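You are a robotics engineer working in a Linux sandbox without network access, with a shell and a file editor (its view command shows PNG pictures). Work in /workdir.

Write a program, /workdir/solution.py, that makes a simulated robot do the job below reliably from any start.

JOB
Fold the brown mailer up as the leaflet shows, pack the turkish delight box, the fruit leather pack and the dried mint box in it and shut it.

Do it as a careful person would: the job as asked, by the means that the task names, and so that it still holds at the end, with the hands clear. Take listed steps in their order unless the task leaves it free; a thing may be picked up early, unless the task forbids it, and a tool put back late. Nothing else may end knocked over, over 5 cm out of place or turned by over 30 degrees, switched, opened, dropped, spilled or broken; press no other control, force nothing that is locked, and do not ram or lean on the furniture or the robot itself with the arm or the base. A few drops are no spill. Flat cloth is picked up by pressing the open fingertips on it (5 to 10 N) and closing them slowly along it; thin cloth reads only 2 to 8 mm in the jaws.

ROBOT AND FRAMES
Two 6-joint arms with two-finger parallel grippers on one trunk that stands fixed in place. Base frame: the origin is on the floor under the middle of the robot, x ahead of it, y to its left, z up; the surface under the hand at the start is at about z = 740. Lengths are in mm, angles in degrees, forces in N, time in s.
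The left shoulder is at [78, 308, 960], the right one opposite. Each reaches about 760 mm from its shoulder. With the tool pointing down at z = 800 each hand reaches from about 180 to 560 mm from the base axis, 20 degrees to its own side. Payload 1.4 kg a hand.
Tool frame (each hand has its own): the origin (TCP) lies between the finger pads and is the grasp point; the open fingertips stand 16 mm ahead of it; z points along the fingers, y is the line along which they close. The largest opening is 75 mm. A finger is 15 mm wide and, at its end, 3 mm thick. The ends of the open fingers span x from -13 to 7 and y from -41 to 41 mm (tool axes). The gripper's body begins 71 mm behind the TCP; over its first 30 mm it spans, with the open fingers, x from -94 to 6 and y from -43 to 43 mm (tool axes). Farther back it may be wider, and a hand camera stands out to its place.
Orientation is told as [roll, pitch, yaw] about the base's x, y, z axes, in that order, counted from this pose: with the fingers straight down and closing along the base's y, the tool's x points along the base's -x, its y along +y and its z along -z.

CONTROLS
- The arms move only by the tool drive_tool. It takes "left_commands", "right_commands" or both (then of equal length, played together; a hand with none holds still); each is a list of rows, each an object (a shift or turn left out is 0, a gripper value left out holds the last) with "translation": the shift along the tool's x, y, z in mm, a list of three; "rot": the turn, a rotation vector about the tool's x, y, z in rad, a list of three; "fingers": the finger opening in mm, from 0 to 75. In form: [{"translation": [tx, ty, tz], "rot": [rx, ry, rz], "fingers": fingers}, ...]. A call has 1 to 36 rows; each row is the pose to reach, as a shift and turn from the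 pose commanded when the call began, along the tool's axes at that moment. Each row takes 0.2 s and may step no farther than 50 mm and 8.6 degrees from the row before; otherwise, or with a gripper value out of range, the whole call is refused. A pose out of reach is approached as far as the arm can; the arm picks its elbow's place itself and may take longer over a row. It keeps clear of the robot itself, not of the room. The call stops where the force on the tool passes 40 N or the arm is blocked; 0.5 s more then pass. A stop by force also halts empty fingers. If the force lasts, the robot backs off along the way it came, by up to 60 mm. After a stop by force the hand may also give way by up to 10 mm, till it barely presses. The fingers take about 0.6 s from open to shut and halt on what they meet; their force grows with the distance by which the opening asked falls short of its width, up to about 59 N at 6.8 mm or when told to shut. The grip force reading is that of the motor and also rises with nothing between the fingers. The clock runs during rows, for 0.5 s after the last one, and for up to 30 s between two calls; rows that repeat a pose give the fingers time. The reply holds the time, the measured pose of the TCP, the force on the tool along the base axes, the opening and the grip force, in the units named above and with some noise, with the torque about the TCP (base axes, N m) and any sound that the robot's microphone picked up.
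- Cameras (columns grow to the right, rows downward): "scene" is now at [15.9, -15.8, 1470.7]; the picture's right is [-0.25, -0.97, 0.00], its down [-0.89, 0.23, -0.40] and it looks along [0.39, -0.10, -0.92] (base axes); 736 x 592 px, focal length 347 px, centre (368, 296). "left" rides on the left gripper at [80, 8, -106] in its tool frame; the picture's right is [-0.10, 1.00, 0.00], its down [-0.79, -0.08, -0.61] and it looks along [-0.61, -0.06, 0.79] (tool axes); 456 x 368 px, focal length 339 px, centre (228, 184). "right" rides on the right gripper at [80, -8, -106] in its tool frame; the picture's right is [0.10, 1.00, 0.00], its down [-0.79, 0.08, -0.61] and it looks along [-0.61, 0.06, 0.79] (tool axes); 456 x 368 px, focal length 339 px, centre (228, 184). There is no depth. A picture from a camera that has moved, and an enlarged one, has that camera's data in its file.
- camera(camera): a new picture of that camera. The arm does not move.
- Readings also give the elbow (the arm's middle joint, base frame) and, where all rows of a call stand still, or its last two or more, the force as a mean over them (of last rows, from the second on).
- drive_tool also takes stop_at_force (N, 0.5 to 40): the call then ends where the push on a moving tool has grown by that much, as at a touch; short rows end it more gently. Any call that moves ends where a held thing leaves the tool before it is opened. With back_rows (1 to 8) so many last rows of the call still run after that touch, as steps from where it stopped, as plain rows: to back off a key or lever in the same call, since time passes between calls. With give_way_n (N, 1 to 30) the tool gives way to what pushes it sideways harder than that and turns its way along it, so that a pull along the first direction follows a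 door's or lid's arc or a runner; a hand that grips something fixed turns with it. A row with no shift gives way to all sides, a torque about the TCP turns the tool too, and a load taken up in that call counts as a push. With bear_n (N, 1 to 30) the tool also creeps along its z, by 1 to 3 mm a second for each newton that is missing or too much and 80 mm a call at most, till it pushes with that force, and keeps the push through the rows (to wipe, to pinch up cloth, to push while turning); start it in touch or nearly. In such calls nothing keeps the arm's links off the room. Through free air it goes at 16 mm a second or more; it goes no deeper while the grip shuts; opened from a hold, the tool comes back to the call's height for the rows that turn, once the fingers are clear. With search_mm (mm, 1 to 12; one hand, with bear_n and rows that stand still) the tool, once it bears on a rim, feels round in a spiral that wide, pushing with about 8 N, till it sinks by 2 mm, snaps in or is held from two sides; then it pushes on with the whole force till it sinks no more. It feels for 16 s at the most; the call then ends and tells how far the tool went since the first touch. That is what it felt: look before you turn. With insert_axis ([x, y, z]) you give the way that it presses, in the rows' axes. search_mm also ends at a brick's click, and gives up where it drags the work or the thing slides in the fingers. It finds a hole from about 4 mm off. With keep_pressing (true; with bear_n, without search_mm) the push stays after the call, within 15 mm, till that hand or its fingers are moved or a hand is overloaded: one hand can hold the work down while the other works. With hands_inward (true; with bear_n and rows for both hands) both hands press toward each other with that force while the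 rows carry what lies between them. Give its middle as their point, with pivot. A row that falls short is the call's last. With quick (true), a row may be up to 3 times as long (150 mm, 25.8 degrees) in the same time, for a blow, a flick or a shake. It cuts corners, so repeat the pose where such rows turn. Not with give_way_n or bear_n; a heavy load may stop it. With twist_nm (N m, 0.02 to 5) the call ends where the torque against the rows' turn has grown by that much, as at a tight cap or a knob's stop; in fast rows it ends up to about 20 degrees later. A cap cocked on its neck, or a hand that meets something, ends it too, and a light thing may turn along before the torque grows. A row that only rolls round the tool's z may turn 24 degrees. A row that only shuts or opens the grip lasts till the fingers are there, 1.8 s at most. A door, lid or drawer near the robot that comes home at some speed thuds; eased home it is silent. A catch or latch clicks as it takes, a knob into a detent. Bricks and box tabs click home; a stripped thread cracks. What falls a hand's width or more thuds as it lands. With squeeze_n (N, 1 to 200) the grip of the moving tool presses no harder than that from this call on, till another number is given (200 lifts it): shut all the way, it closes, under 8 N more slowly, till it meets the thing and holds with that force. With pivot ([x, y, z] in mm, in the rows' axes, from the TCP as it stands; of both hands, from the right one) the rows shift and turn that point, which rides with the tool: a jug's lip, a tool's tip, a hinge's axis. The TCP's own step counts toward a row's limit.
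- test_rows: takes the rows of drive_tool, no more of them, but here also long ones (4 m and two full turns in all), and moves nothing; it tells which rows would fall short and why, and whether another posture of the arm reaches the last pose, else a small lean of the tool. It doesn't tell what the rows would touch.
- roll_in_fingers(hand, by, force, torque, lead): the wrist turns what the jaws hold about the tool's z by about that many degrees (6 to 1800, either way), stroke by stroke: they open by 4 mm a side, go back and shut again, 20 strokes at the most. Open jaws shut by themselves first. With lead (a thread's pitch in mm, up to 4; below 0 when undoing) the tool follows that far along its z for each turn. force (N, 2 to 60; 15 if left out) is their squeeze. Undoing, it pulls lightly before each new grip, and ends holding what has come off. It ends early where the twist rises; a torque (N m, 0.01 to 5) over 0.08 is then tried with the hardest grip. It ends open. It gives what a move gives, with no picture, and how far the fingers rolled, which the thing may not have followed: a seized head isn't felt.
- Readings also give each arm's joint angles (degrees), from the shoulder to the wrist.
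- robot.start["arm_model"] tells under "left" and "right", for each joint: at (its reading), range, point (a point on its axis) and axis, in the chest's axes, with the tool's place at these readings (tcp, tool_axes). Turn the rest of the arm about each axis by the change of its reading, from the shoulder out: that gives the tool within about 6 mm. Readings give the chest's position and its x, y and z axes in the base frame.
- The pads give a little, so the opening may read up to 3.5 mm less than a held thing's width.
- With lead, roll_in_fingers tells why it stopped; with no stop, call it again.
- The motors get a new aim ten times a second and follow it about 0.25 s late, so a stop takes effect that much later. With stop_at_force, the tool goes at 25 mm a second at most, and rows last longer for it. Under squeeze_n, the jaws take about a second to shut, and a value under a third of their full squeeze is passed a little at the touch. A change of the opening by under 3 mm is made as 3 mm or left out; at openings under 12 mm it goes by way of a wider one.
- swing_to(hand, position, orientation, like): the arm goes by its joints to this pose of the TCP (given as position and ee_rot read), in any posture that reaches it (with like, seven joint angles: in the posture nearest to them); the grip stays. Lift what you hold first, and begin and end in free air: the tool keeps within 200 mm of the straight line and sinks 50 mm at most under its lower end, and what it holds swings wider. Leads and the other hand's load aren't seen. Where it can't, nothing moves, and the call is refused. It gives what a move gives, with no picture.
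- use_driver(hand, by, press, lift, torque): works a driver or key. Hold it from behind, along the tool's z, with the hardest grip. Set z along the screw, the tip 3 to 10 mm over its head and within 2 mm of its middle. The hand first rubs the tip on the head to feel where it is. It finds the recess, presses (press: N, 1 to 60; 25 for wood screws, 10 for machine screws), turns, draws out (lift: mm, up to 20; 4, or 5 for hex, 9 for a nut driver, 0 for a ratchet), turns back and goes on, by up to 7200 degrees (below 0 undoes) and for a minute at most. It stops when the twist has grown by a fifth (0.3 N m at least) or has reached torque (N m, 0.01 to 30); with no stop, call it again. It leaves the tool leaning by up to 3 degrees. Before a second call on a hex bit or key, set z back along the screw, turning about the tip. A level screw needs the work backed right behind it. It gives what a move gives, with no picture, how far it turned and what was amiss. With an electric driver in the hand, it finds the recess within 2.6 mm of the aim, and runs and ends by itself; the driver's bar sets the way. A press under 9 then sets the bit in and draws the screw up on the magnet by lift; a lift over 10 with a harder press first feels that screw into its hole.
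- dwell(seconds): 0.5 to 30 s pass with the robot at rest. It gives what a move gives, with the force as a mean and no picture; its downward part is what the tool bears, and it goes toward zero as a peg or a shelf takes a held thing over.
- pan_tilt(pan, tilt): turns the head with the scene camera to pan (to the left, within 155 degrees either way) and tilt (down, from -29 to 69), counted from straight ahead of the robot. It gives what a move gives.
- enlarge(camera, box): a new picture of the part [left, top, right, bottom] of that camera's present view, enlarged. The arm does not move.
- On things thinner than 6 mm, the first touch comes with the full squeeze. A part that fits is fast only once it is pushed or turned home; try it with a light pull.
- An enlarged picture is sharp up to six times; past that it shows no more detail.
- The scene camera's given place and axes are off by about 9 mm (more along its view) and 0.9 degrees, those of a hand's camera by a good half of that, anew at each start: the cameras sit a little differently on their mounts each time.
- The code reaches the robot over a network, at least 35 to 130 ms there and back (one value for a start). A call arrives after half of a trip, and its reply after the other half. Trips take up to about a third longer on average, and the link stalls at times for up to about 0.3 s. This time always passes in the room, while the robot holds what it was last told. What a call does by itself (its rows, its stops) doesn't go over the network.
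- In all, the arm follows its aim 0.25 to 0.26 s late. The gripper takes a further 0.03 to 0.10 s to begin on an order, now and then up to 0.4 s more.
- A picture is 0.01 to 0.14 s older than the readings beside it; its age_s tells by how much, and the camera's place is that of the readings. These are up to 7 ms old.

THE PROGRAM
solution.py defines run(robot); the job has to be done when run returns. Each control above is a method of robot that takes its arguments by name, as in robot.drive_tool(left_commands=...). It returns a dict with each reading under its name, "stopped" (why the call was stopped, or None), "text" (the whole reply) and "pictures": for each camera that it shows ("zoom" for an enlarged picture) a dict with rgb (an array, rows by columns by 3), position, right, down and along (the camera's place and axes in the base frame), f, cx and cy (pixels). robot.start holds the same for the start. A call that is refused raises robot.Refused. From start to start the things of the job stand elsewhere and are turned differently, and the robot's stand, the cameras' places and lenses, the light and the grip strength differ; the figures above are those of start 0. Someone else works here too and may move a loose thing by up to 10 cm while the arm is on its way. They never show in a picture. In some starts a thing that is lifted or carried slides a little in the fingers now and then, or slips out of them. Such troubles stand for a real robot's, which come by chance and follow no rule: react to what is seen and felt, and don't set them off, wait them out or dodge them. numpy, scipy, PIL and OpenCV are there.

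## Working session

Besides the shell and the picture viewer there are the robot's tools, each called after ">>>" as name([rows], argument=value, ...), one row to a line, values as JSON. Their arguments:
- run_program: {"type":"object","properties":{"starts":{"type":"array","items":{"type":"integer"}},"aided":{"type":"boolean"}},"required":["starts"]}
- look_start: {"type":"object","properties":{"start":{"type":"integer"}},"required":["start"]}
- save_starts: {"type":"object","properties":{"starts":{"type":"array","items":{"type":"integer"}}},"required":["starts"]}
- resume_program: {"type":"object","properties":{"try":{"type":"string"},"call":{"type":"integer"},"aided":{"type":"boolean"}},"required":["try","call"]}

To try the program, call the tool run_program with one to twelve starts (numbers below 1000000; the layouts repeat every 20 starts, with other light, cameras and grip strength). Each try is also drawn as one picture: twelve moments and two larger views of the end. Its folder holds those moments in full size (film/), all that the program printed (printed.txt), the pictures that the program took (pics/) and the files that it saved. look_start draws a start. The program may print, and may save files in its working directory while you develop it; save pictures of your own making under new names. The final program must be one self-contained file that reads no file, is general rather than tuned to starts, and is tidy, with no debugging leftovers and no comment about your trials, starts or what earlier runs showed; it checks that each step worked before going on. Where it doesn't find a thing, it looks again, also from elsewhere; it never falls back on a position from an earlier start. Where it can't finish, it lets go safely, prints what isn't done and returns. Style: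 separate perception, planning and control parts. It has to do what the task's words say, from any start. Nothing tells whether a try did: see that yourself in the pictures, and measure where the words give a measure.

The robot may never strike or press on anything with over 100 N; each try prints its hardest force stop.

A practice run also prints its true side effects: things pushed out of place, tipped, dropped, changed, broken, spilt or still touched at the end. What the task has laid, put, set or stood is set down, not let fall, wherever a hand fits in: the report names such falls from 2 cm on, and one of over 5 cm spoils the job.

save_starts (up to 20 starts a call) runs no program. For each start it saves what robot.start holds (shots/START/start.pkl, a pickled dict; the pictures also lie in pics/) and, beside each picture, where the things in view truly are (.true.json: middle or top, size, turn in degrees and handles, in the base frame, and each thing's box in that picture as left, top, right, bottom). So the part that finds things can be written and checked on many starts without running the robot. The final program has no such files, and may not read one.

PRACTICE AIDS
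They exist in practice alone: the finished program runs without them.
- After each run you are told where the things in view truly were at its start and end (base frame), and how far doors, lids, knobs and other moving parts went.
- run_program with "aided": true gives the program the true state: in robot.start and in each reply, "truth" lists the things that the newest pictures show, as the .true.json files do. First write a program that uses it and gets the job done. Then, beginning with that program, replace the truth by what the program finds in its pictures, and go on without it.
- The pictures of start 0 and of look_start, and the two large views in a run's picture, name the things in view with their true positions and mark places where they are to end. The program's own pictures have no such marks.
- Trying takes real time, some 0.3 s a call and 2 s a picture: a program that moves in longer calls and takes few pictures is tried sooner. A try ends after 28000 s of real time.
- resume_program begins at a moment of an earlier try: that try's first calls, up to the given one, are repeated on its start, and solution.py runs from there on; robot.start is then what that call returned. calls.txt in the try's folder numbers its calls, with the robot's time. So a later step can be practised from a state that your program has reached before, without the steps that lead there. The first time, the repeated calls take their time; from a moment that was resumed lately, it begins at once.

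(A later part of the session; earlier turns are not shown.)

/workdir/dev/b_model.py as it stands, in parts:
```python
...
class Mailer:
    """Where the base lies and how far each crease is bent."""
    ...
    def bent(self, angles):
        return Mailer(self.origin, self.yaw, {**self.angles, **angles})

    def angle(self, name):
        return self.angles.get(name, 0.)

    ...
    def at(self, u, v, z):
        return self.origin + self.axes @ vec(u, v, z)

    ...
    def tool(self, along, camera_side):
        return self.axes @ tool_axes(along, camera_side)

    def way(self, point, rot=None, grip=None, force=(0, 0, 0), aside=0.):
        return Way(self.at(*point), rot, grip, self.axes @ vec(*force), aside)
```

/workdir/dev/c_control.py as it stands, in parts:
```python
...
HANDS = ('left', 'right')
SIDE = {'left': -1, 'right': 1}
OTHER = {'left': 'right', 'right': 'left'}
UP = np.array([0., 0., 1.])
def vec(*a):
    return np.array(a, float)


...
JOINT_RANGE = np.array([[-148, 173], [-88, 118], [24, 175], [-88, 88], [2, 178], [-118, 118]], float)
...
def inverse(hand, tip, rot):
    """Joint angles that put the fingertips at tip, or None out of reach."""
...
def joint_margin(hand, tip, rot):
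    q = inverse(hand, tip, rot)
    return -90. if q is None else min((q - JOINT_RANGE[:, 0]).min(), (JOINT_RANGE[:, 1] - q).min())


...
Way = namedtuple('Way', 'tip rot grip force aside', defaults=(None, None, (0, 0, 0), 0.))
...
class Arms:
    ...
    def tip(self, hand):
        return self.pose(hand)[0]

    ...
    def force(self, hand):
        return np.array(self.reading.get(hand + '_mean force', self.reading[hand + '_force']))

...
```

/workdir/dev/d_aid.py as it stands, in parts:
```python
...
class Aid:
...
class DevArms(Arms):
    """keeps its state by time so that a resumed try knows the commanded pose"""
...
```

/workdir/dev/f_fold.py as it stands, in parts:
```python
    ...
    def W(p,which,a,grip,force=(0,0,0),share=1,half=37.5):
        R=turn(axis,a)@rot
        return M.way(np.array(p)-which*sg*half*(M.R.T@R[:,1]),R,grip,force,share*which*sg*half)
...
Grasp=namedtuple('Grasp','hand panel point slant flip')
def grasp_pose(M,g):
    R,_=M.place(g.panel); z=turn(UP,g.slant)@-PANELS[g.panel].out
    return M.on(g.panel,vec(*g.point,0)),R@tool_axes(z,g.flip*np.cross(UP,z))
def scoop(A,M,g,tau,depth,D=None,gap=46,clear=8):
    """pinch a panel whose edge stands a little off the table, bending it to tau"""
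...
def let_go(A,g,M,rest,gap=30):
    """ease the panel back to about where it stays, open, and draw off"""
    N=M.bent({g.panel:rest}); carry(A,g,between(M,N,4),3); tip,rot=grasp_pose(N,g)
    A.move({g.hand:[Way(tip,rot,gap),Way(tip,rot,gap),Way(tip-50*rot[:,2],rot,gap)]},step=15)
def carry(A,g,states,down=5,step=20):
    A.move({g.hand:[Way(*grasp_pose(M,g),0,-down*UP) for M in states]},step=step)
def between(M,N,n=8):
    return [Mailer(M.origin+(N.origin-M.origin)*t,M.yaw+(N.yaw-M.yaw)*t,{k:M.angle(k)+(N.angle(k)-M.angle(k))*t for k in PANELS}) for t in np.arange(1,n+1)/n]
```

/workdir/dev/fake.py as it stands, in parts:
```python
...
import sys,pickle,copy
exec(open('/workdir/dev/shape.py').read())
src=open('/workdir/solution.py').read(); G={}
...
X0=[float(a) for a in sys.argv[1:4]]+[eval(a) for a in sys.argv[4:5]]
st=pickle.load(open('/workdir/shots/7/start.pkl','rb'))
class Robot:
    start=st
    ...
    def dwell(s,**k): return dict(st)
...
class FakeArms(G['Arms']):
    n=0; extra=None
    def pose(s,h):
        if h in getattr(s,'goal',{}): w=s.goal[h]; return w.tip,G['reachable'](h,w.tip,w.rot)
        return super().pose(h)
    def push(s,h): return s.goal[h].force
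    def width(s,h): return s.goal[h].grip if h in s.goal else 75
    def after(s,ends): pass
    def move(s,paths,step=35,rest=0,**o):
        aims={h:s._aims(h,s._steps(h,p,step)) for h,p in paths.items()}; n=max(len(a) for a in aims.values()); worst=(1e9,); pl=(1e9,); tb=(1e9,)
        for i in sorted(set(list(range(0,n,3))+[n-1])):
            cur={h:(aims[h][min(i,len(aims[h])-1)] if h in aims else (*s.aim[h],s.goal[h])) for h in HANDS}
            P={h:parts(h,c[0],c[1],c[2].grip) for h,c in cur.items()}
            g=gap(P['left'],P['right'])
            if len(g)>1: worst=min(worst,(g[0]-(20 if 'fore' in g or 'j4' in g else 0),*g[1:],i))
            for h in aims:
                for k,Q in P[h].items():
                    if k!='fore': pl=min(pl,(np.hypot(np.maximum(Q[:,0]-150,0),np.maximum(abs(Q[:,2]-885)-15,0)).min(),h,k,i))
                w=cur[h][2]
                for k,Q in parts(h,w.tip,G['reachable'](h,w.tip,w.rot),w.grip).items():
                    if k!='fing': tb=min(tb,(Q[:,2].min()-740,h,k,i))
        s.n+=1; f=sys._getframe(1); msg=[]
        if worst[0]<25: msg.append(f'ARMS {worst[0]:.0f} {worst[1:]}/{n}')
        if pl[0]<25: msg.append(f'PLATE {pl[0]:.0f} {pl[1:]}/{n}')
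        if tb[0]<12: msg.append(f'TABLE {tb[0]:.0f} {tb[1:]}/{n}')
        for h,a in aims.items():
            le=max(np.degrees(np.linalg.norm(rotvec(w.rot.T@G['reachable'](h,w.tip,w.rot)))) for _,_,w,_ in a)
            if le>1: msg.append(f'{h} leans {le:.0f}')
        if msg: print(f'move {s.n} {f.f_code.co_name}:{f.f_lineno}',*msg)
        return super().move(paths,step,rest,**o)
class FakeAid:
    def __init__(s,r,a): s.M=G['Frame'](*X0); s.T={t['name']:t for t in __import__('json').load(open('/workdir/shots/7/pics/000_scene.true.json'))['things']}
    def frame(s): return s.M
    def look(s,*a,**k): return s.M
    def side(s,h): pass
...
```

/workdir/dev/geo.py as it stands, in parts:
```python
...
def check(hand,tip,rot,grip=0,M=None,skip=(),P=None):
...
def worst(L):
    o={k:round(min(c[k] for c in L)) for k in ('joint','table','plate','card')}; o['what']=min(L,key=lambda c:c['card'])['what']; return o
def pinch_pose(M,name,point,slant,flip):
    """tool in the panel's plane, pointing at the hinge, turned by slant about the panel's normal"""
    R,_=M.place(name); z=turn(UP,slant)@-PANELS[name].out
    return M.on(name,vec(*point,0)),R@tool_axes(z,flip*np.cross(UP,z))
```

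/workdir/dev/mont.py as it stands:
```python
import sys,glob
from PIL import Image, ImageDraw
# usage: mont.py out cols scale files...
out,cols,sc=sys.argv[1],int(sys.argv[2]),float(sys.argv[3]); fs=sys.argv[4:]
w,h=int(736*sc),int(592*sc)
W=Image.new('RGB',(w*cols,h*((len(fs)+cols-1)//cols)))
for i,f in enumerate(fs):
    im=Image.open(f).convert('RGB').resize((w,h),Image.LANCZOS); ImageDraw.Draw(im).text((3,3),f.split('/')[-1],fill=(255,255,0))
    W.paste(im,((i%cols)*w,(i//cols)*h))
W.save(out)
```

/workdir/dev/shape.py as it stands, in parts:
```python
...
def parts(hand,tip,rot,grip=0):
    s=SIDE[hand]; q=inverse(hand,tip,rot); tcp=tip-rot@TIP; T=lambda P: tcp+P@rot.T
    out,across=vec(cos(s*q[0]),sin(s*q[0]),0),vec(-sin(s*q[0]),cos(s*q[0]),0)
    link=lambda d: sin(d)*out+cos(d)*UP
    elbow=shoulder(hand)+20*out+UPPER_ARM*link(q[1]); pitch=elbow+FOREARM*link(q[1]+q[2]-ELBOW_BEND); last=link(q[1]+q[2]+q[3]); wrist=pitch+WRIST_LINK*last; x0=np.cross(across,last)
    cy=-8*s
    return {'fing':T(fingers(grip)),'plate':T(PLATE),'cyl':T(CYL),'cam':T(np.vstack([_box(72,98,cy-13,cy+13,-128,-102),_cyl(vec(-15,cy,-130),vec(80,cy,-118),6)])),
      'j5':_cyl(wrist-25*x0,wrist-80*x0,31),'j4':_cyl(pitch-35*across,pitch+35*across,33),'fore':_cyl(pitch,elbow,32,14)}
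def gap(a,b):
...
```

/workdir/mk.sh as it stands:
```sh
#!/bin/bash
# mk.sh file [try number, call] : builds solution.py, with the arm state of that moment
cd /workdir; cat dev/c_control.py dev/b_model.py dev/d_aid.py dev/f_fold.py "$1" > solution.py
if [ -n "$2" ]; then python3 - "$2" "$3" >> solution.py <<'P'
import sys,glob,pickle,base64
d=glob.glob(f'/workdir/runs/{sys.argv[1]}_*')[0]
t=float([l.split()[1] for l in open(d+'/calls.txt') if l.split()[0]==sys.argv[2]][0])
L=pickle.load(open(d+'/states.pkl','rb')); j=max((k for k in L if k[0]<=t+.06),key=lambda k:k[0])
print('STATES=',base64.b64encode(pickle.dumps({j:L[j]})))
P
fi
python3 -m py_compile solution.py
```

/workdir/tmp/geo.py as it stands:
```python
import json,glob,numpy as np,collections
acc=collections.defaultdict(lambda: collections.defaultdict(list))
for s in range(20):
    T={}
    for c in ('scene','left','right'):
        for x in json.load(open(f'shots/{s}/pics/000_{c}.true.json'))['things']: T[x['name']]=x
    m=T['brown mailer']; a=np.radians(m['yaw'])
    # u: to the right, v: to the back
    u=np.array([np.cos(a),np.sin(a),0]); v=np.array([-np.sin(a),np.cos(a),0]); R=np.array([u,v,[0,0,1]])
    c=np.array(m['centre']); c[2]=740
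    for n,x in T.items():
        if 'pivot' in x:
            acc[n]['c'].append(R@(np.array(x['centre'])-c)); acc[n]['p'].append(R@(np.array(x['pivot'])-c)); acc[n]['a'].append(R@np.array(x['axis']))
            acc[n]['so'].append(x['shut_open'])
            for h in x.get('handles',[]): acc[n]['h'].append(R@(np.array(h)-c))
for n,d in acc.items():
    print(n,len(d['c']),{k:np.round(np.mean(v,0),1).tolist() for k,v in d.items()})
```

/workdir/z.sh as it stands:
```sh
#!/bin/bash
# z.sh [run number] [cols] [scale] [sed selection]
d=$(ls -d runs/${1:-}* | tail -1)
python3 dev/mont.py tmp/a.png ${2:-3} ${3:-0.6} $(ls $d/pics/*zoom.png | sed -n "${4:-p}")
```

```bash
cd /workdir
cat > tmp/t.py <<'E'
exec(open('/workdir/dev/geo.py').read())
import warnings; warnings.simplefilter('ignore')
ok=lambda c: c['joint']>5 and c['table']>12 and c['plate']>20 and c['card']>4
def scan(hand,name,point,slant,flip,M0,A,other=None):
    s=''; gmin=999
    for a in A:
        M=M0.bent({name:a}); tip,rot=pinch_pose(M,name,point,slant,flip)
        k=joint_margin(hand,tip,rot)>5
        c='j' if not k else '#'
        if k:
            r=check(hand,tip,rot,0,M,(name,))
            c='t' if r['table']<=12 else 'p' if r['plate']<=20 else 'c' if r['card']<=4 else '#'
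            if c=='#' and other is not None:
                g=gap(parts(hand,tip,rot),other); 
                if g[0]-(20 if 'fore' in g or 'j4' in g else 0)<25: c='a'
        s+=c
    return s
for x,y in ((400,-50),(370,0)):
  M0=Mailer((x,y,740),-90,{'front wall':87})
  print('mailer',x,y)
  for hand,s in (('right',1),('left',-1)):
    o=OTHER[hand]
    an=pinch_pose(M0,'front wall',(-s*55,-98),-s*30,s); print(hand,'anchor',worst([check(o,*an,0,M0,('front wall',))])); P=parts(o,*an)
    for sl in (-50,-70,-90,-110):
        print('  front ear',sl,*[scan(hand,hand+' front ear',(s*122,-97),s*sl,s*f,M0,range(-10,165,15),P) for f in (1,-1)])
    for sl in (-40,-20,0,20):
        print('  back ear',sl,*[scan(hand,hand+' back ear',(s*124,85),s*sl,s*f,M0,range(35,165,10),P) for f in (1,-1)])
E
time python3 tmp/t.py
```

```text
mailer 400 -50
right anchor {'joint': 59, 'table': 96, 'plate': 142, 'card': 12, 'what': 'left front ear'}
  front ear -50 ######jjjjjj ###jjjjjjjjj
  front ear -70 ##########aa ####jjjjjjjj
  front ear -90 j#########ac #####jjjjjjj
  front ear -110 jja######acc cccccjjjjjjj
  back ear -40 cccccccccccct jjjjjjjjjjjjj
  back ear -20 #########aajj jjjjjjjjjjjjj
  back ear 0 ########jjjjj jjjjjjjjjjjjj
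  back ear 20 jjjjjjjjjjjjj jjjjjjjjjjjjj
left anchor {'joint': 45, 'table': 96, 'plate': 142, 'card': 12, 'what': 'right front ear'}
  front ear -50 j####jjjjjjj ####jjjjjjjj
  front ear -70 j#######jjjj #####jjjjjjj
  front ear -90 jj########ac ######jjjjjj
  front ear -110 jjj######acc ccccccjjjjjj
  back ear -40 cccccccccccjj jjjjjjjjjjjjj
  back ear -20 ########jjjjj jjjjjjjjjjjjj
  back ear 0 ######jjjjjjj jjjjjjjjjjjjj
  back ear 20 jjjjjjjjjjjjj jjjjjjjjjjjjj
mailer 370 0
right anchor {'joint': 45, 'table': 96, 'plate': 112, 'card': 12, 'what': 'left front ear'}
  front ear -50 ######jjjjjj ####jjjjjjjj
  front ear -70 j#########aa #####jjjjjjj
  front ear -90 jj########ac ######jjjjjj
  front ear -110 jja######acc ccccccjjjjjj
  back ear -40 ccccccccccccj jjjjjjjjjjjjj
  back ear -20 #########ajjj jjjjjjjjjjjjj
  back ear 0 ########jjjjj jjjjjjjjjjjjj
  back ear 20 jjjjjjjjjjjjj jjjjjjjjjjjjj
left anchor {'joint': 45, 'table': 96, 'plate': 112, 'card': 12, 'what': 'right front ear'}
  front ear -50 ######jjjjjj ####jjjjjjjj
  front ear -70 j#########aa #####jjjjjjj
  front ear -90 jj########ac ######jjjjjj
  front ear -110 jja######acc ccccccjjjjjj
  back ear -40 ccccccccccccj jjjjjjjjjjjjj
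  back ear -20 #########ajjj jjjjjjjjjjjjj
  back ear 0 ########jjjjj jjjjjjjjjjjjj
  back ear 20 jjjjjjjjjjjjj jjjjjjjjjjjjj
real	0m3.955s
user	0m3.900s
sys	0m0.095s
```

```bash
cd /workdir && tail -3 runs/032_start7/calls.txt; cat >> dev/f_fold.py <<'E'
def grab(A,M,g,gap=34,down=3):
    h=g.hand; tip,rot=grasp_pose(M,g); z=rot[:,2]
    A.move({h:[Way(tip-75*z,rot,gap),Way(tip-45*z,rot,gap)]},squeeze_n=200); miss=A.goal[h].tip-A.tip(h)
    A.move({h:[Way(tip+miss,rot,gap),Way(tip+miss,rot,0),Way(tip+miss,rot,0,-down*UP)]},step=15,rest=1)
def away(A,h,M,z=150):
    s=SIDE[h]; p=M.inv(A.goal[h].tip); A.move({h:[Way(M.at(p[0],p[1],max(p[2],z))),Way(vec(330,-s*300,930),M.tool((0,0,-1),(0,-1,0)))]})
E
python3 - <<'E'
s=open('/workdir/dev/fake.py').read()
s=s.replace("exec(open('/workdir/dev/shape.py').read())","exec(open('/workdir/dev/geo.py').read())")
s=s.replace("st=pickle.load(open('/workdir/shots/7/start.pkl','rb'))","st=pickle.load(open('/workdir/shots/7/start.pkl','rb'))\nimport warnings; warnings.simplefilter('ignore')")
s=s.replace("    n=0; extra=None\n","""    n=0; extra=None
    def __init__(s,r):
        super().__init__(r)
        if 'STATES' in G:
            import base64; s.aim,g,s.drift,s.extra=list(pickle.loads(base64.b64decode(G['STATES'])).values())[0]; s.goal={h:G['Way'](*w) for h,w in g.items()}
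""")
open('/workdir/dev/fake.py','w').write(s)
E
cat > dev/x.py <<'E'
def run(robot):
    A=DevArms(robot); D=Aid(robot,A); M=D.frame(); h='right'; s=1; o='left'
    A.move({h:[M.way((150,-60,130))]})
    an=Grasp(o,'front wall',(-s*65,-98),-s*35,s); grab(A,M,an,down=8); M=D.look('anchor',hands=[o])
    n=h+' front ear'; g=Grasp(h,n,(s*122,-97),-s*75,s); N=M.bent({n:5,'front wall':88})
    grab(A,N,g); D.look('ear',hands=[h])
    for a in (50,95,125,145):
        N2=N.bent({n:a}); carry(A,g,between(N,N2,4),1); N=N2; D.look(a,hands=[h])
    D.side(h); let_go(A,g,N,88,24); D.look('free',hands=[])
E
./mk.sh dev/x.py 032 71 && python3 dev/fake.py 404 -48 -91 "{'front wall':86}"
```

```text
69 69.3 s drive_tool
70 71.3 s drive_tool
71 71.4 s enlarge
move 9 carry:428 ARMS 16 ('plate', 'plate', 3)/4
dry run done
```

```bash
cd /workdir && sed -i 's/(-s\*65,-98),-s\*35,s/(-s*72,-98),-s*40,s/' dev/x.py && ./mk.sh dev/x.py 032 71 && python3 dev/fake.py 404 -48 -91 "{'front wall':86}"
```

```text
dry run done
```

>>> resume_program(try="032_start7", call=71, aided=true)

```text
start 7: the program ran to its end; ended at 102 s after 20 calls; force stops 0; side effects: parcel front is still touched; parcel left front ear is still touched; picture: runs/033_start7/film.png
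truly, at the start (base frame, mm): brown mailer middle [322.0, -32.0, 741.0], turned -76.0 degrees; turkish delight box middle [512.0, 265.0, 751.0], turned 23.0 degrees; brown mailer inside top [326.0, -31.0, 743.0], turned -76.0 degrees; fruit leather pack middle [563.0, 176.0, 749.0], turned 8.0 degrees; dried mint box middle [366.0, 329.0, 749.0], turned 113.0 degrees; brown mailer right outer wall middle [352.0, -155.0, 741.0], turned to -0.0 degrees (shut 90.0, open 0.0); brown mailer front wall middle [236.0, -53.0, 741.0], turned to 0.0 degrees (shut 90.0, open 0.0); brown mailer back wall middle [409.0, -11.0, 741.0], turned to -0.0 degrees (shut 90.0, open 0.0); brown mailer right front ear middle [265.0, -165.0, 741.0], turned to -0.0 degrees (shut 90.0, open 0.0); brown mailer right back ear middle [435.0, -123.0, 741.0], turned to 0.0 degrees (shut 90.0, open 0.0); brown mailer right wall top middle [361.0, -189.0, 741.0], turned to 0.0 degrees (shut 90.0, open 0.0); brown mailer right inner wall middle [369.0, -224.0, 741.0], turned to 0.0 degrees (shut 90.0, open 0.0); brown mailer left outer wall middle [293.0, 90.0, 741.0], turned to -0.0 degrees (shut 90.0, open 0.0); brown mailer left inner wall middle [276.0, 159.0, 741.0], turned to 0.0 degrees (shut 90.0, open 0.0); brown mailer left front ear middle [210.0, 59.0, 741.0], turned to -0.0 degrees (shut 90.0, open 0.0); brown mailer left back ear middle [380.0, 100.0, 741.0], turned to 0.0 degrees (shut 90.0, open 0.0)
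truly, at the end (base frame, mm): brown mailer middle [409.0, -47.0, 742.0], turned -90.0 degrees; turkish delight box middle [512.0, 265.0, 751.0], turned 23.0 degrees; brown mailer inside top [413.0, -47.0, 743.0], turned -90.0 degrees; fruit leather pack middle [563.0, 176.0, 749.0], turned 8.0 degrees; dried mint box middle [366.0, 329.0, 749.0], turned 113.0 degrees; brown mailer left front ear middle [348.0, 68.0, 772.0], turned to -5.0 degrees (shut 90.0, open 0.0); brown mailer right front ear middle [375.0, -144.0, 774.0], turned to 74.1 degrees (shut 90.0, open 0.0); brown mailer front wall middle [351.0, -47.0, 774.0], turned to 86.9 degrees (shut 90.0, open 0.0); brown mailer left outer wall middle [409.0, 79.0, 742.0], turned to 0.0 degrees (shut 90.0, open 0.0); brown mailer left wall top middle [409.0, 115.0, 742.0], turned to 0.1 degrees (shut 90.0, open 0.0); brown mailer right outer wall middle [409.0, -173.0, 742.0], turned to 0.0 degrees (shut 90.0, open 0.0); brown mailer right wall top middle [409.0, -209.0, 742.0], turned to 0.0 degrees (shut 90.0, open 0.0); brown mailer left inner wall middle [409.0, 150.0, 742.0], turned to -0.0 degrees (shut 90.0, open 0.0); brown mailer right back ear middle [497.0, -162.0, 742.0], turned to 0.2 degrees (shut 90.0, open 0.0); brown mailer right inner wall middle [410.0, -244.0, 742.0], turned to -0.0 degrees (shut 90.0, open 0.0); brown mailer left back ear middle [496.0, 68.0, 742.0], turned to 0.3 degrees (shut 90.0, open 0.0)
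truly, parts that move: brown mailer right outer wall turns from 90 (shut) to 0 (open) degrees: -0 at the start, -0 to 0.4 on the way, 0 at the end; brown mailer front wall turns from 90 (shut) to 0 (open) degrees: 0 at the start, 0 to 148.6 on the way, 86.9 at the end; brown mailer back wall turns from 90 (shut) to 0 (open) degrees: -0 at the start, -0 to -0 on the way, -0 at the end; brown mailer right front ear turns from 90 (shut) to 0 (open) degrees: -0 at the start, -27.1 to 143.8 on the way, 74.1 at the end; brown mailer right back ear turns from 90 (shut) to 0 (open) degrees: 0 at the start, 0 to 0.2 on the way, 0.2 at the end; brown mailer right wall top turns from 90 (shut) to 0 (open) degrees: 0 at the start, 0 to 0 on the way, 0 at the end; brown mailer right inner wall turns from 90 (shut) to 0 (open) degrees: 0 at the start, 0 to 0 on the way, -0 at the end; brown mailer left outer wall turns from 90 (shut) to 0 (open) degrees: -0 at the start, -0 to 0.3 on the way, 0 at the end
state 71.3 71.4 0.3
[anchor] F=87 lfe=-6 rfe=-11 | [408.0, -47.0, 742.0] -90.0 0 | l:[-69.7 -57.9  45.3] e[ 2.   1.1 -2.3] w2.7 F[-1.2 -0.5 -5.6]
[ear] F=87 lfe=-6 rfe=4 | [409.0, -47.0, 742.0] -90.0 0 | r:[123.  -57.1  41.7] e[ 0.9 -3.6 -3.8] w2.2 F[ 0.6  0.2 -1.1]
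[50] F=88 lfe=-6 rfe=48 | [409.0, -47.0, 742.0] -90.0 0 | r:[111.4 -34.7  43.6] e[ 0.9 -0.3  0.8] w1.9 F[-0.4  0.1 -1.8]
[95] F=87 lfe=-6 rfe=93 | [409.0, -47.0, 742.0] -90.0 0 | r:[ 86.9 -25.8  46. ] e[-0.3  1.3  2.9] w1.9 F[ 0.8 -0.1 -2.6]
[125] F=87 lfe=-5 rfe=123 | [409.0, -47.0, 742.0] -90.0 0 | r:[ 69.3 -31.   46.8] e[-2.3  1.7  3.9] w1.9 F[ 1.  -0.1 -4.1]
[145] F=86 lfe=-5 rfe=144 | [409.0, -47.0, 742.0] -90.0 0 | r:[ 61.3 -38.2  47.5] e[-2.5  2.4  4.8] w1.9 F[ 1.2 -0.1 -3.5]
[free] F=87 lfe=-5 rfe=74 | [409.0, -47.0, 742.0] -90.0 0 |
```

```bash
cd /workdir && tail -9 runs/033_start7/calls.txt | tr '\n' ';'; cat > dev/x.py <<'E'
def run(robot):
    A=DevArms(robot); D=Aid(robot,A); M=D.frame(); h='right'; s=1; o='left'
    n=h+' front ear'; g=Grasp(h,n,(s*122,-97),-s*75,s); N=M.bent({n:145,'front wall':88})
    def free(tag):
        let_go(A,g,N,85,24); return D.look(tag,hands=[])
    robot.dwell(seconds=30); M=free('30 s')
    grab(A,M,g); carry(A,g,between(M,N,5),1); D.look('again',hands=[]); M=free('twice')
    grab(A,M,g)
    for k in range(4): carry(A,g,between(M,N,5)+between(N,M,5),1)
    carry(A,g,between(M,N,5),1); D.look('again',hands=[]); M=free('7 times')
E
./mk.sh dev/x.py 033 86
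```

```text
83 93.3 s enlarge;84 95.5 s drive_tool;85 95.6 s enlarge;86 97.1 s drive_tool;87 97.2 s enlarge;88 97.3 s enlarge;89 100.3 s drive_tool;90 102.1 s drive_tool;91 102.2 s enlarge;
```

>>> resume_program(try="033_start7", call=86, aided=true)

```text
start 7: the program ran to its end; ended at 175 s after 23 calls; force stops 0; side effects: parcel front is still touched; parcel left front ear is still touched; picture: runs/034_start7/film.png
truly, at the start (base frame, mm): brown mailer middle [322.0, -32.0, 741.0], turned -76.0 degrees; turkish delight box middle [512.0, 265.0, 751.0], turned 23.0 degrees; brown mailer inside top [326.0, -31.0, 743.0], turned -76.0 degrees; fruit leather pack middle [563.0, 176.0, 749.0], turned 8.0 degrees; dried mint box middle [366.0, 329.0, 749.0], turned 113.0 degrees; brown mailer right outer wall middle [352.0, -155.0, 741.0], turned to -0.0 degrees (shut 90.0, open 0.0); brown mailer front wall middle [236.0, -53.0, 741.0], turned to 0.0 degrees (shut 90.0, open 0.0); brown mailer back wall middle [409.0, -11.0, 741.0], turned to -0.0 degrees (shut 90.0, open 0.0); brown mailer right front ear middle [265.0, -165.0, 741.0], turned to -0.0 degrees (shut 90.0, open 0.0); brown mailer right back ear middle [435.0, -123.0, 741.0], turned to 0.0 degrees (shut 90.0, open 0.0); brown mailer right wall top middle [361.0, -189.0, 741.0], turned to 0.0 degrees (shut 90.0, open 0.0); brown mailer right inner wall middle [369.0, -224.0, 741.0], turned to 0.0 degrees (shut 90.0, open 0.0); brown mailer left outer wall middle [293.0, 90.0, 741.0], turned to -0.0 degrees (shut 90.0, open 0.0); brown mailer left inner wall middle [276.0, 159.0, 741.0], turned to 0.0 degrees (shut 90.0, open 0.0); brown mailer left front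 ear middle [210.0, 59.0, 741.0], turned to -0.0 degrees (shut 90.0, open 0.0); brown mailer left back ear middle [380.0, 100.0, 741.0], turned to 0.0 degrees (shut 90.0, open 0.0)
truly, at the end (base frame, mm): brown mailer middle [410.0, -47.0, 742.0], turned -89.0 degrees; turkish delight box middle [512.0, 265.0, 751.0], turned 23.0 degrees; brown mailer inside top [414.0, -47.0, 743.0], turned -89.0 degrees; fruit leather pack middle [563.0, 176.0, 749.0], turned 8.0 degrees; dried mint box middle [366.0, 329.0, 749.0], turned 113.0 degrees; brown mailer left front ear middle [348.0, 68.0, 772.0], turned to -4.9 degrees (shut 90.0, open 0.0); brown mailer right front ear middle [378.0, -140.0, 774.0], turned to 83.9 degrees (shut 90.0, open 0.0); brown mailer front wall middle [352.0, -47.0, 774.0], turned to 87.2 degrees (shut 90.0, open 0.0); brown mailer left outer wall middle [409.0, 79.0, 742.0], turned to 0.0 degrees (shut 90.0, open 0.0); brown mailer left wall top middle [408.0, 115.0, 742.0], turned to 0.0 degrees (shut 90.0, open 0.0); brown mailer right outer wall middle [411.0, -173.0, 742.0], turned to 0.0 degrees (shut 90.0, open 0.0); brown mailer right wall top middle [411.0, -209.0, 742.0], turned to 0.0 degrees (shut 90.0, open 0.0); brown mailer left inner wall middle [408.0, 150.0, 742.0], turned to -0.1 degrees (shut 90.0, open 0.0); brown mailer right back ear middle [499.0, -161.0, 742.0], turned to 0.2 degrees (shut 90.0, open 0.0); brown mailer right inner wall middle [412.0, -244.0, 742.0], turned to -0.0 degrees (shut 90.0, open 0.0); brown mailer left back ear middle [496.0, 69.0, 742.0], turned to 0.3 degrees (shut 90.0, open 0.0)
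truly, parts that move: brown mailer right outer wall turns from 90 (shut) to 0 (open) degrees: -0 at the start, -0 to -0 on the way, 0 at the end; brown mailer front wall turns from 90 (shut) to 0 (open) degrees: 0 at the start, 0 to 87.5 on the way, 87.2 at the end; brown mailer back wall turns from 90 (shut) to 0 (open) degrees: -0 at the start, -0 to -0 on the way, -0 at the end; brown mailer right front ear turns from 90 (shut) to 0 (open) degrees: -0 at the start, -11 to 143.8 on the way, 83.9 at the end; brown mailer right back ear turns from 90 (shut) to 0 (open) degrees: 0 at the start, 0 to 0.2 on the way, 0.2 at the end; brown mailer right wall top turns from 90 (shut) to 0 (open) degrees: 0 at the start, 0 to 0 on the way, 0 at the end; brown mailer right inner wall turns from 90 (shut) to 0 (open) degrees: 0 at the start, 0 to 0 on the way, -0 at the end; brown mailer left outer wall turns from 90 (shut) to 0 (open) degrees: -0 at the start, -0 to -0 on the way, 0 at the end
state 97.1 97.1 0.2
[30 s] F=87 lfe=-5 rfe=84 | [409.0, -47.0, 742.0] -90.0 0 |
[again] F=87 lfe=-5 rfe=143 | [409.0, -47.0, 742.0] -90.0 0 |
[twice] F=87 lfe=-5 rfe=84 | [409.0, -47.0, 742.0] -90.0 0 |
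[again] F=87 lfe=-5 rfe=142 | [410.0, -47.0, 742.0] -89.0 0 |
[7 times] F=87 lfe=-5 rfe=84 | [410.0, -47.0, 742.0] -89.0 0 |
```

```bash
cd /workdir
tail -2 runs/034_start7/calls.txt; python3 - <<'E'
s=open('/workdir/dev/f_fold.py').read()
s+='''def raised(M,z): return Mailer(M.origin+z*UP,M.yaw,M.angles)
def both(A,gs,states,downs,step=20):
    A.move({g.hand:[Way(*grasp_pose(M,g),0,-d*UP) for M in states] for g,d in zip(gs,downs)},step=step)
def overfold(A,M,g,to,force,squeeze,hold=5,D=None):
    """the tool keeps its lean and the panel pivots in a light grip"""
    h=g.hand; rot=A.goal[h].rot; a0=M.angle(g.panel); W=lambda a,f: Way(grasp_pose(M.bent({g.panel:a}),g)[0],rot,0,-f*UP)
    A.move({h:[W(a0,force[0])]},step=10); A.move({h:[A.goal[h]]},rest=2,squeeze_n=squeeze)
    A.move({h:[W(a,f) for a,f in zip(np.linspace(a0,to,5),np.linspace(*force,5))]},step=8)
    A.robot.dwell(seconds=hold)
    if D: D.look('over',hands=[h])
    A.move({h:[W((a0+to)/2,force[0]*.6),W(a0,4)]},step=10)
'''
open('/workdir/dev/f_fold.py','w').write(s)
E
cat > dev/x.py <<'E'
def run(robot):
    A=DevArms(robot); D=Aid(robot,A); M=D.frame(); h='right'; s=1; o='left'
    an=Grasp(o,'front wall',(-s*72,-98),-s*40,s)
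    A.move({h:[M.way((130,-30,150))]})
    U=raised(M,32); carry(A,an,[U],0); D.look('lifted',hands=[o])
    n=h+' back ear'; g=Grasp(h,n,(s*126,85),-s*20,s)
    N,g=scoop(A,U,g,55,16); D.look('pinched',hands=[h])
    N=raised(N,-32); both(A,[an,g],[N],[5,3]); D.look('down',hands=HANDS)
    N2=N.bent({n:115}); carry(A,g,between(N,N2,4),6); D.look(115,hands=[h])
    overfold(A,N2,g,155,(12,12),5,D=D)
    let_go(A,g,N2,92,24); M=D.look('free',hands=[])
E
./mk.sh dev/x.py 034 109 && python3 dev/fake.py 410 -47 -89 "{'front wall':87}"
```

```text
108 174.4 s drive_tool
109 174.5 s enlarge
dry run done
```

>>> resume_program(try="034_start7", call=109, aided=true)

```text
start 7: the program ran to its end; ended at 203 s after 21 calls; force stops 0; side effects: parcel front is still touched; parcel left front ear is still touched; picture: runs/035_start7/film.png
truly, at the start (base frame, mm): brown mailer middle [322.0, -32.0, 741.0], turned -76.0 degrees; turkish delight box middle [512.0, 265.0, 751.0], turned 23.0 degrees; brown mailer inside top [326.0, -31.0, 743.0], turned -76.0 degrees; fruit leather pack middle [563.0, 176.0, 749.0], turned 8.0 degrees; dried mint box middle [366.0, 329.0, 749.0], turned 113.0 degrees; brown mailer right outer wall middle [352.0, -155.0, 741.0], turned to -0.0 degrees (shut 90.0, open 0.0); brown mailer front wall middle [236.0, -53.0, 741.0], turned to 0.0 degrees (shut 90.0, open 0.0); brown mailer back wall middle [409.0, -11.0, 741.0], turned to -0.0 degrees (shut 90.0, open 0.0); brown mailer right front ear middle [265.0, -165.0, 741.0], turned to -0.0 degrees (shut 90.0, open 0.0); brown mailer right back ear middle [435.0, -123.0, 741.0], turned to 0.0 degrees (shut 90.0, open 0.0); brown mailer right wall top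 middle [361.0, -189.0, 741.0], turned to 0.0 degrees (shut 90.0, open 0.0); brown mailer right inner wall middle [369.0, -224.0, 741.0], turned to 0.0 degrees (shut 90.0, open 0.0); brown mailer left outer wall middle [293.0, 90.0, 741.0], turned to -0.0 degrees (shut 90.0, open 0.0); brown mailer left inner wall middle [276.0, 159.0, 741.0], turned to 0.0 degrees (shut 90.0, open 0.0); brown mailer left front ear middle [210.0, 59.0, 741.0], turned to -0.0 degrees (shut 90.0, open 0.0); brown mailer left back ear middle [380.0, 100.0, 741.0], turned to 0.0 degrees (shut 90.0, open 0.0)
truly, at the end (base frame, mm): brown mailer middle [404.0, -39.0, 742.0], turned -87.0 degrees; turkish delight box middle [512.0, 265.0, 751.0], turned 23.0 degrees; brown mailer inside top [408.0, -39.0, 743.0], turned -87.0 degrees; fruit leather pack middle [563.0, 176.0, 749.0], turned 8.0 degrees; dried mint box middle [366.0, 329.0, 749.0], turned 113.0 degrees; brown mailer left front ear middle [340.0, 73.0, 773.0], turned to -5.2 degrees (shut 90.0, open 0.0); brown mailer front wall middle [347.0, -42.0, 774.0], turned to 89.5 degrees (shut 90.0, open 0.0); brown mailer left outer wall middle [398.0, 86.0, 742.0], turned to 0.2 degrees (shut 90.0, open 0.0); brown mailer right back ear middle [496.0, -150.0, 742.0], turned to 1.3 degrees (shut 90.0, open 0.0); brown mailer left wall top middle [397.0, 122.0, 742.0], turned to 0.0 degrees (shut 90.0, open 0.0); brown mailer right front ear middle [376.0, -133.0, 773.0], turned to 83.9 degrees (shut 90.0, open 0.0); brown mailer right outer wall middle [409.0, -165.0, 742.0], turned to 0.6 degrees (shut 90.0, open 0.0); brown mailer right wall top middle [411.0, -201.0, 742.0], turned to 0.2 degrees (shut 90.0, open 0.0); brown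 mailer left inner wall middle [395.0, 157.0, 742.0], turned to -0.0 degrees (shut 90.0, open 0.0); brown mailer back wall middle [493.0, -36.0, 742.0], turned to -0.0 degrees (shut 90.0, open 0.0); brown mailer right lid wing middle [585.0, -138.0, 742.0], turned to 1.1 degrees (shut 90.0, open 0.0)
truly, parts that move: brown mailer right outer wall turns from 90 (shut) to 0 (open) degrees: -0 at the start, -0 to 0.7 on the way, 0.6 at the end; brown mailer front wall turns from 90 (shut) to 0 (open) degrees: 0 at the start, 0 to 89.5 on the way, 89.5 at the end; brown mailer back wall turns from 90 (shut) to 0 (open) degrees: -0 at the start, -0.1 to 0.2 on the way, -0 at the end; brown mailer right front ear turns from 90 (shut) to 0 (open) degrees: -0 at the start, -0 to 143.8 on the way, 83.9 at the end; brown mailer right back ear turns from 90 (shut) to 0 (open) degrees: 0 at the start, 0 to 1.3 on the way, 1.3 at the end; brown mailer right wall top turns from 90 (shut) to 0 (open) degrees: 0 at the start, 0 to 0.2 on the way, 0.2 at the end; brown mailer right inner wall turns from 90 (shut) to 0 (open) degrees: 0 at the start, 0 to 0.1 on the way, 0.1 at the end; brown mailer left outer wall turns from 90 (shut) to 0 (open) degrees: -0 at the start, -0 to 0.2 on the way, 0.2 at the end
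state 174.4 174.5 0.6
[lifted] F=84 lfe=-5 rfe=84 | [406.0, -43.0, 763.0] -88.0 4 | l:[-69.1 -56.2  73.2] e[-0.2 -2.8 -1.8] w2.7 F[-0.9 -0.3  2. ]
  miss [-0.1 -1.   1.6] short 0
[pinched] F=83 lfe=-5 rfe=84 | [407.0, -43.0, 763.0] -88.0 5 | r:[121.5  75.6  48.2] e[  5.2 -10.3 -14.8] w0.0 F[-0.7  0.6 -0.1]
[down] F=90 lfe=-5 rbe=1 rfe=84 rlw=1 row=1 | [403.0, -39.0, 742.0] -88.0 0 | l:[-68.9 -57.3  44.4] e[-4.2 -6.8  1.5] w2.7 F[ 3.1  1.6 -8.3] r:[125.2  77.4  17. ] e[  4.8 -12.3 -14. ] w0.0 F[ 0.2 -0.2  1.3]
[115] F=90 lfe=-5 rbe=1 rfe=84 rlw=1 row=1 | [404.0, -39.0, 742.0] -87.0 0 | r:[83.  73.1 11.1] e[ -3.1 -14.8 -23. ] w0.0 F[ 0.2  0.4 -0.8]
[over] F=90 lfe=-5 rbe=1 rfe=84 rlw=1 | [404.0, -39.0, 741.0] -88.0 0 | r:[79.1 72.6  5. ] e[ 12.1 -17.1 -11.7] w0.0 F[ -1.4   1.3 -10.7]
[free] F=90 lfe=-5 rbe=1 rfe=84 rlw=1 | [404.0, -39.0, 742.0] -87.0 0 |
```

```bash
cd /workdir && tail -22 runs/035_start7/calls.txt | tr '\n' ';'; ./z.sh 035 3 0.55 '1,3p'
```

```text
109 174.5 s enlarge;110 175.6 s drive_tool;111 176.6 s drive_tool;112 176.7 s camera;113 176.8 s enlarge;114 179.2 s drive_tool;115 180.9 s drive_tool;116 183.5 s drive_tool;117 183.6 s enlarge;118 184.7 s drive_tool;119 184.8 s enlarge;120 187.8 s drive_tool;121 187.9 s enlarge;122 189.1 s drive_tool;123 190.3 s drive_tool;124 192.0 s drive_tool;125 197.6 s dwell;126 197.7 s enlarge;127 199.2 s drive_tool;128 200.6 s drive_tool;129 202.4 s drive_tool;130 202.5 s enlarge;
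```

View /workdir/tmp/a.png

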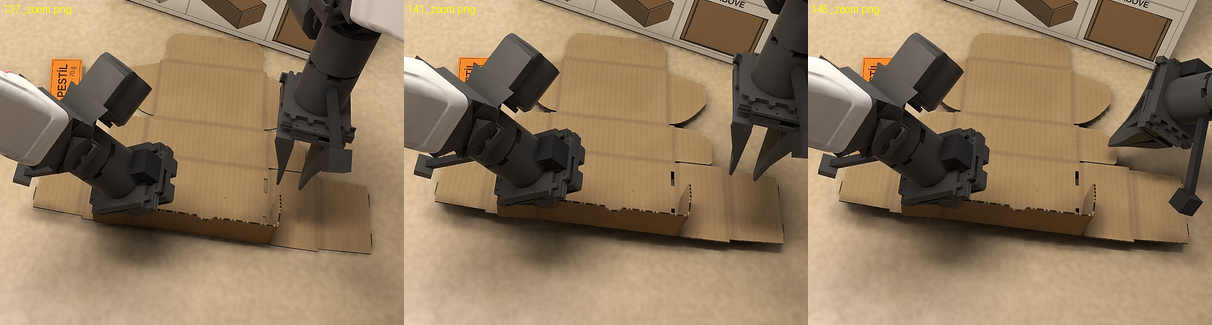

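```bash
cd /workdir && cat > dev/x.py <<'E'
def run(robot):
    A=DevArms(robot); D=Aid(robot,A); M=D.frame(); h='right'; s=1; o='left'
    an=Grasp(o,'front wall',(-s*72,-98),-s*40,s)
    U=raised(M,58); carry(A,an,[U],-1); D.look('lifted',hands=[o])
    print({k[13:]:v['centre'][2]-741 for k,v in D.new.items() if 'right' in k or 'lid' in k or 'tuck' in k})
    n=h+' back ear'; g=Grasp(h,n,(s*120,85),-s*20,s)
    N,g=scoop(A,raised(M,34),g,55,22,gap=64,clear=14); D.look('pinched',hands=[h]); D.side(h)
    N=raised(N,-34); both(A,[an,g],[N],[5,3]); D.look('down',hands=HANDS)
    N2=N.bent({n:115}); carry(A,g,between(N,N2,4),6); D.look(115,hands=[h])
    overfold(A,N2,g,155,(12,12),5,D=D)
    let_go(A,g,N2,92,24); M=D.look('free',hands=[])
E
./mk.sh dev/x.py 035 110 && python3 dev/fake.py 410 -47 -89 "{'front wall':87}" 2>&1 | tail -3
```

```text
    print({k[13:]:v['centre'][2]-741 for k,v in D.new.items() if 'right' in k or 'lid' in k or 'tuck' in k})
                                                ^^^^^
AttributeError: 'FakeAid' object has no attribute 'new'
```

>>> resume_program(try="035_start7", call=110, aided=true)

```text
start 7: the program ran to its end; ended at 208 s after 21 calls; force stops 0; side effects: parcel front is still touched; parcel left front ear is still touched; picture: runs/036_start7/film.png
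truly, at the start (base frame, mm): brown mailer middle [322.0, -32.0, 741.0], turned -76.0 degrees; turkish delight box middle [512.0, 265.0, 751.0], turned 23.0 degrees; brown mailer inside top [326.0, -31.0, 743.0], turned -76.0 degrees; fruit leather pack middle [563.0, 176.0, 749.0], turned 8.0 degrees; dried mint box middle [366.0, 329.0, 749.0], turned 113.0 degrees; brown mailer right outer wall middle [352.0, -155.0, 741.0], turned to -0.0 degrees (shut 90.0, open 0.0); brown mailer front wall middle [236.0, -53.0, 741.0], turned to 0.0 degrees (shut 90.0, open 0.0); brown mailer back wall middle [409.0, -11.0, 741.0], turned to -0.0 degrees (shut 90.0, open 0.0); brown mailer right front ear middle [265.0, -165.0, 741.0], turned to -0.0 degrees (shut 90.0, open 0.0); brown mailer right back ear middle [435.0, -123.0, 741.0], turned to 0.0 degrees (shut 90.0, open 0.0); brown mailer right wall top middle [361.0, -189.0, 741.0], turned to 0.0 degrees (shut 90.0, open 0.0); brown mailer right inner wall middle [369.0, -224.0, 741.0], turned to 0.0 degrees (shut 90.0, open 0.0); brown mailer left outer wall middle [293.0, 90.0, 741.0], turned to -0.0 degrees (shut 90.0, open 0.0); brown mailer left inner wall middle [276.0, 159.0, 741.0], turned to 0.0 degrees (shut 90.0, open 0.0); brown mailer left front ear middle [210.0, 59.0, 741.0], turned to -0.0 degrees (shut 90.0, open 0.0); brown mailer left back ear middle [380.0, 100.0, 741.0], turned to 0.0 degrees (shut 90.0, open 0.0)
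truly, at the end (base frame, mm): brown mailer middle [404.0, -47.0, 742.0], turned -88.0 degrees; turkish delight box middle [512.0, 265.0, 751.0], turned 23.0 degrees; brown mailer inside top [408.0, -46.0, 743.0], turned -88.0 degrees; fruit leather pack middle [563.0, 176.0, 749.0], turned 8.0 degrees; dried mint box middle [366.0, 329.0, 749.0], turned 113.0 degrees; brown mailer left front ear middle [341.0, 66.0, 773.0], turned to -5.0 degrees (shut 90.0, open 0.0); brown mailer right back ear middle [495.0, -142.0, 765.0], turned to 69.8 degrees (shut 90.0, open 0.0); brown mailer front wall middle [347.0, -48.0, 774.0], turned to 88.5 degrees (shut 90.0, open 0.0); brown mailer left outer wall middle [400.0, 79.0, 742.0], turned to 0.6 degrees (shut 90.0, open 0.0); brown mailer left wall top middle [399.0, 115.0, 742.0], turned to -0.0 degrees (shut 90.0, open 0.0); brown mailer right front ear middle [375.0, -140.0, 773.0], turned to 83.9 degrees (shut 90.0, open 0.0); brown mailer right outer wall middle [408.0, -173.0, 742.0], turned to 0.2 degrees (shut 90.0, open 0.0); brown mailer back wall middle [493.0, -44.0, 742.0], turned to -0.3 degrees (shut 90.0, open 0.0); brown mailer right wall top middle [409.0, -208.0, 742.0], turned to 0.0 degrees (shut 90.0, open 0.0); brown mailer left inner wall middle [398.0, 150.0, 743.0], turned to -0.1 degrees (shut 90.0, open 0.0); brown mailer right lid wing middle [584.0, -147.0, 742.0], turned to 1.1 degrees (shut 90.0, open 0.0)
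truly, parts that move: brown mailer right outer wall turns from 90 (shut) to 0 (open) degrees: -0 at the start, -0 to 0.7 on the way, 0.2 at the end; brown mailer front wall turns from 90 (shut) to 0 (open) degrees: 0 at the start, 0 to 92.4 on the way, 88.5 at the end; brown mailer back wall turns from 90 (shut) to 0 (open) degrees: -0 at the start, -9.7 to 8.1 on the way, -0.3 at the end; brown mailer right front ear turns from 90 (shut) to 0 (open) degrees: -0 at the start, -0 to 83.9 on the way, 83.9 at the end; brown mailer right back ear turns from 90 (shut) to 0 (open) degrees: 0 at the start, 0 to 119.4 on the way, 69.8 at the end; brown mailer right wall top turns from 90 (shut) to 0 (open) degrees: 0 at the start, 0 to 0 on the way, 0 at the end; brown mailer right inner wall turns from 90 (shut) to 0 (open) degrees: 0 at the start, 0 to 0 on the way, -0 at the end; brown mailer left outer wall turns from 90 (shut) to 0 (open) degrees: -0 at the start, -0.1 to 0.9 on the way, 0.6 at the end
state 175.6 175.6 0.2
[lifted] F=78 lfe=-5 rbe=1 rfe=84 row=1 | [410.0, -46.0, 791.0] -88.0 10 | l:[-70.4 -55.5 104.8] e[1.6 1.9 3.9] w2.7 F[ 0.6  0.1 -0.2]
{'right front ear': 92.0, 'right outer wall': 51.0, 'right wall top': 52.0, 'right inner wall': 53.0, 'right back ear': 36.0}
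  miss [-0.3 -0.1  1. ] short 0
[pinched] B=8 F=72 lfe=-4 rbe=54 rfe=84 rlw=1 | [404.0, -50.0, 786.0] -88.0 17 | r:[108.   88.4  53. ] e[ 2.1 -0.8 -7.1] w2.2 F[ 2.2 -1.1 -2.2]
[down] B=-10 F=92 lfe=-4 low=1 rbe=53 rfe=84 rlw=1 row=1 | [405.0, -45.0, 745.0] -87.0 4 | l:[-70.3 -55.9  44.6] e[ 1.4 -4.7  1.7] w2.7 F[ 1.3  1.6 -7.3] r:[108.6  89.7  30.5] e[-3.7  3.6  4.5] w2.2 F[ 2.6 -1.1 -2.9]
[115] B=-10 F=92 lfe=-4 low=1 lid=6 rbe=115 rfe=84 rlw=1 row=1 | [406.0, -45.0, 745.0] -87.0 4 | r:[73.9 89.8 38.1] e[-8.5  3.6  9.4] w2.2 F[ -0.1   0.4 -14.2]
[over] F=88 lfe=-4 rbe=119 rfe=84 rlw=1 | [406.0, -45.0, 741.0] -87.0 0 | r:[79.8 81.3 10. ] e[11.9 -5.3 -4.2] w3.0 F[ -2.   -0.4 -13. ]
[free] F=88 lfe=-5 rbe=70 rfe=84 rlw=1 | [404.0, -47.0, 742.0] -88.0 0 |
```

```bash
cd /workdir
python3 - <<'E'
s=open('/workdir/dev/geo.py').read()
s+='''import warnings; warnings.simplefilter('ignore')
def scan(hand,name,point,slant,flip,M0,A,other=None,extra=lambda a:{}):
    s=''
    for a in A:
        M=M0.bent({name:a,**extra(a)}); tip,rot=pinch_pose(M,name,point,slant,flip); s+=flag(hand,tip,rot,0,M,(name,),other)
    return s
def flag(hand,tip,rot,grip,M,skip=(),other=None):
    q=inverse(hand,tip,rot)
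    if q is None or np.isnan(q).any(): return 'R'
    m=np.minimum(q-JOINT_RANGE[:,0],JOINT_RANGE[:,1]-q)
    if m.min()<=5: return str(m.argmin()+1)
    r=check(hand,tip,rot,grip,M,skip); c='t' if r['table']<=12 else 'p' if r['plate']<=20 else 'c' if r['card']<=4 else '#'
    if c=='#' and other is not None:
        g=gap(parts(hand,tip,rot,grip),other)
        if g[0]-(20 if 'fore' in g or 'j4' in g else 0)<25: c='a'
    return c
'''
open('/workdir/dev/geo.py','w').write(s)
s=open('/workdir/dev/fake.py').read().replace("s.M=G['Frame'](*X0);","s.M=G['Frame'](*X0); s.new={};"); open('/workdir/dev/fake.py','w').write(s)
E
cat > tmp/t.py <<'E'
exec(open('/workdir/dev/geo.py').read())
A=range(45,165,10); print(list(A))
for x,y,yaw in ((400,-50,-90),(400,0,-90),(350,0,-90),(350,-80,-90),(300,-50,-90),(350,0,-70),(350,-50,-70),(350,0,-110)):
  M0=Mailer((x,y,740),yaw,{'front wall':87,'right front ear':84,'left front ear':84})
  for hand in HANDS:
    print(x,y,yaw,hand[0],*[f"{sl}:"+scan(hand,'right back ear',(122,85),sl,f,M0,A) for sl,f in ((-30,1),(-15,1),(0,1),(15,1))])
E
python3 tmp/t.py
```

```text
[45, 55, 65, 75, 85, 95, 105, 115, 125, 135, 145, 155]
400 -50 -90 l -30:RRRRR3#cccct -15:RRRRRRR####t 0:RRRRRRRRR### 15:RRRRRRRRRRRR
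400 -50 -90 r -30:########cccR -15:#########RRR 0:#######RRRRR 15:R3RRRRRRRRRR
400 0 -90 l -30:RRRR3##cccct -15:RRRRRR#####t 0:RRRRRRRR#### 15:RRRRRRRRRRRR
400 0 -90 r -30:########ccRR -15:########RRRR 0:######RRRRRR 15:RRRRRRRRRRRR
350 0 -90 l -30:RRRR###cccct -15:RRRRR######t 0:RRRRRR###### 15:RRRRRRRR3##t
350 0 -90 r -30:########cc4R -15:#########RRR 0:#######RRRRR 15:#####RRRRRRR
350 -80 -90 l -30:RRRRR##cccct -15:RRRRRR3####t 0:RRRRRRRR#### 15:RRRRRRRRRR3t
350 -80 -90 r -30:########ccct -15:##########4R 0:#########RRR 15:######4RRRRR
300 -50 -90 l -30:RRRR###cccct -15:RRRRR######t 0:RRRRRR###### 15:RRRRRRRR###t
300 -50 -90 r -30:########ccc4 -15:##########4R 0:#########4RR 15:#######4RRRR
350 0 -70 l -30:RRRR###cccct -15:RRRRR######t 0:RRRRRR###### 15:RRRRRRR####t
350 0 -70 r -30:########ccct -15:##########RR 0:######3RRRRR 15:RRRRRRRRRRRR
350 -50 -70 l -30:RRRRR##cccct -15:RRRRRR#####t 0:RRRRRR###### 15:RRRRRRR####t
350 -50 -70 r -30:########ccct -15:###########R 0:########4RRR 15:RRRRRRRRRRRR
350 0 -110 l -30:RR3####cccct -15:RRRR3######t 0:RRRRRRR##### 15:RRRRRRRRRRRR
350 0 -110 r -30:########c4RR -15:########4RRR 0:#######4RRRR 15:######4RRRRR
```

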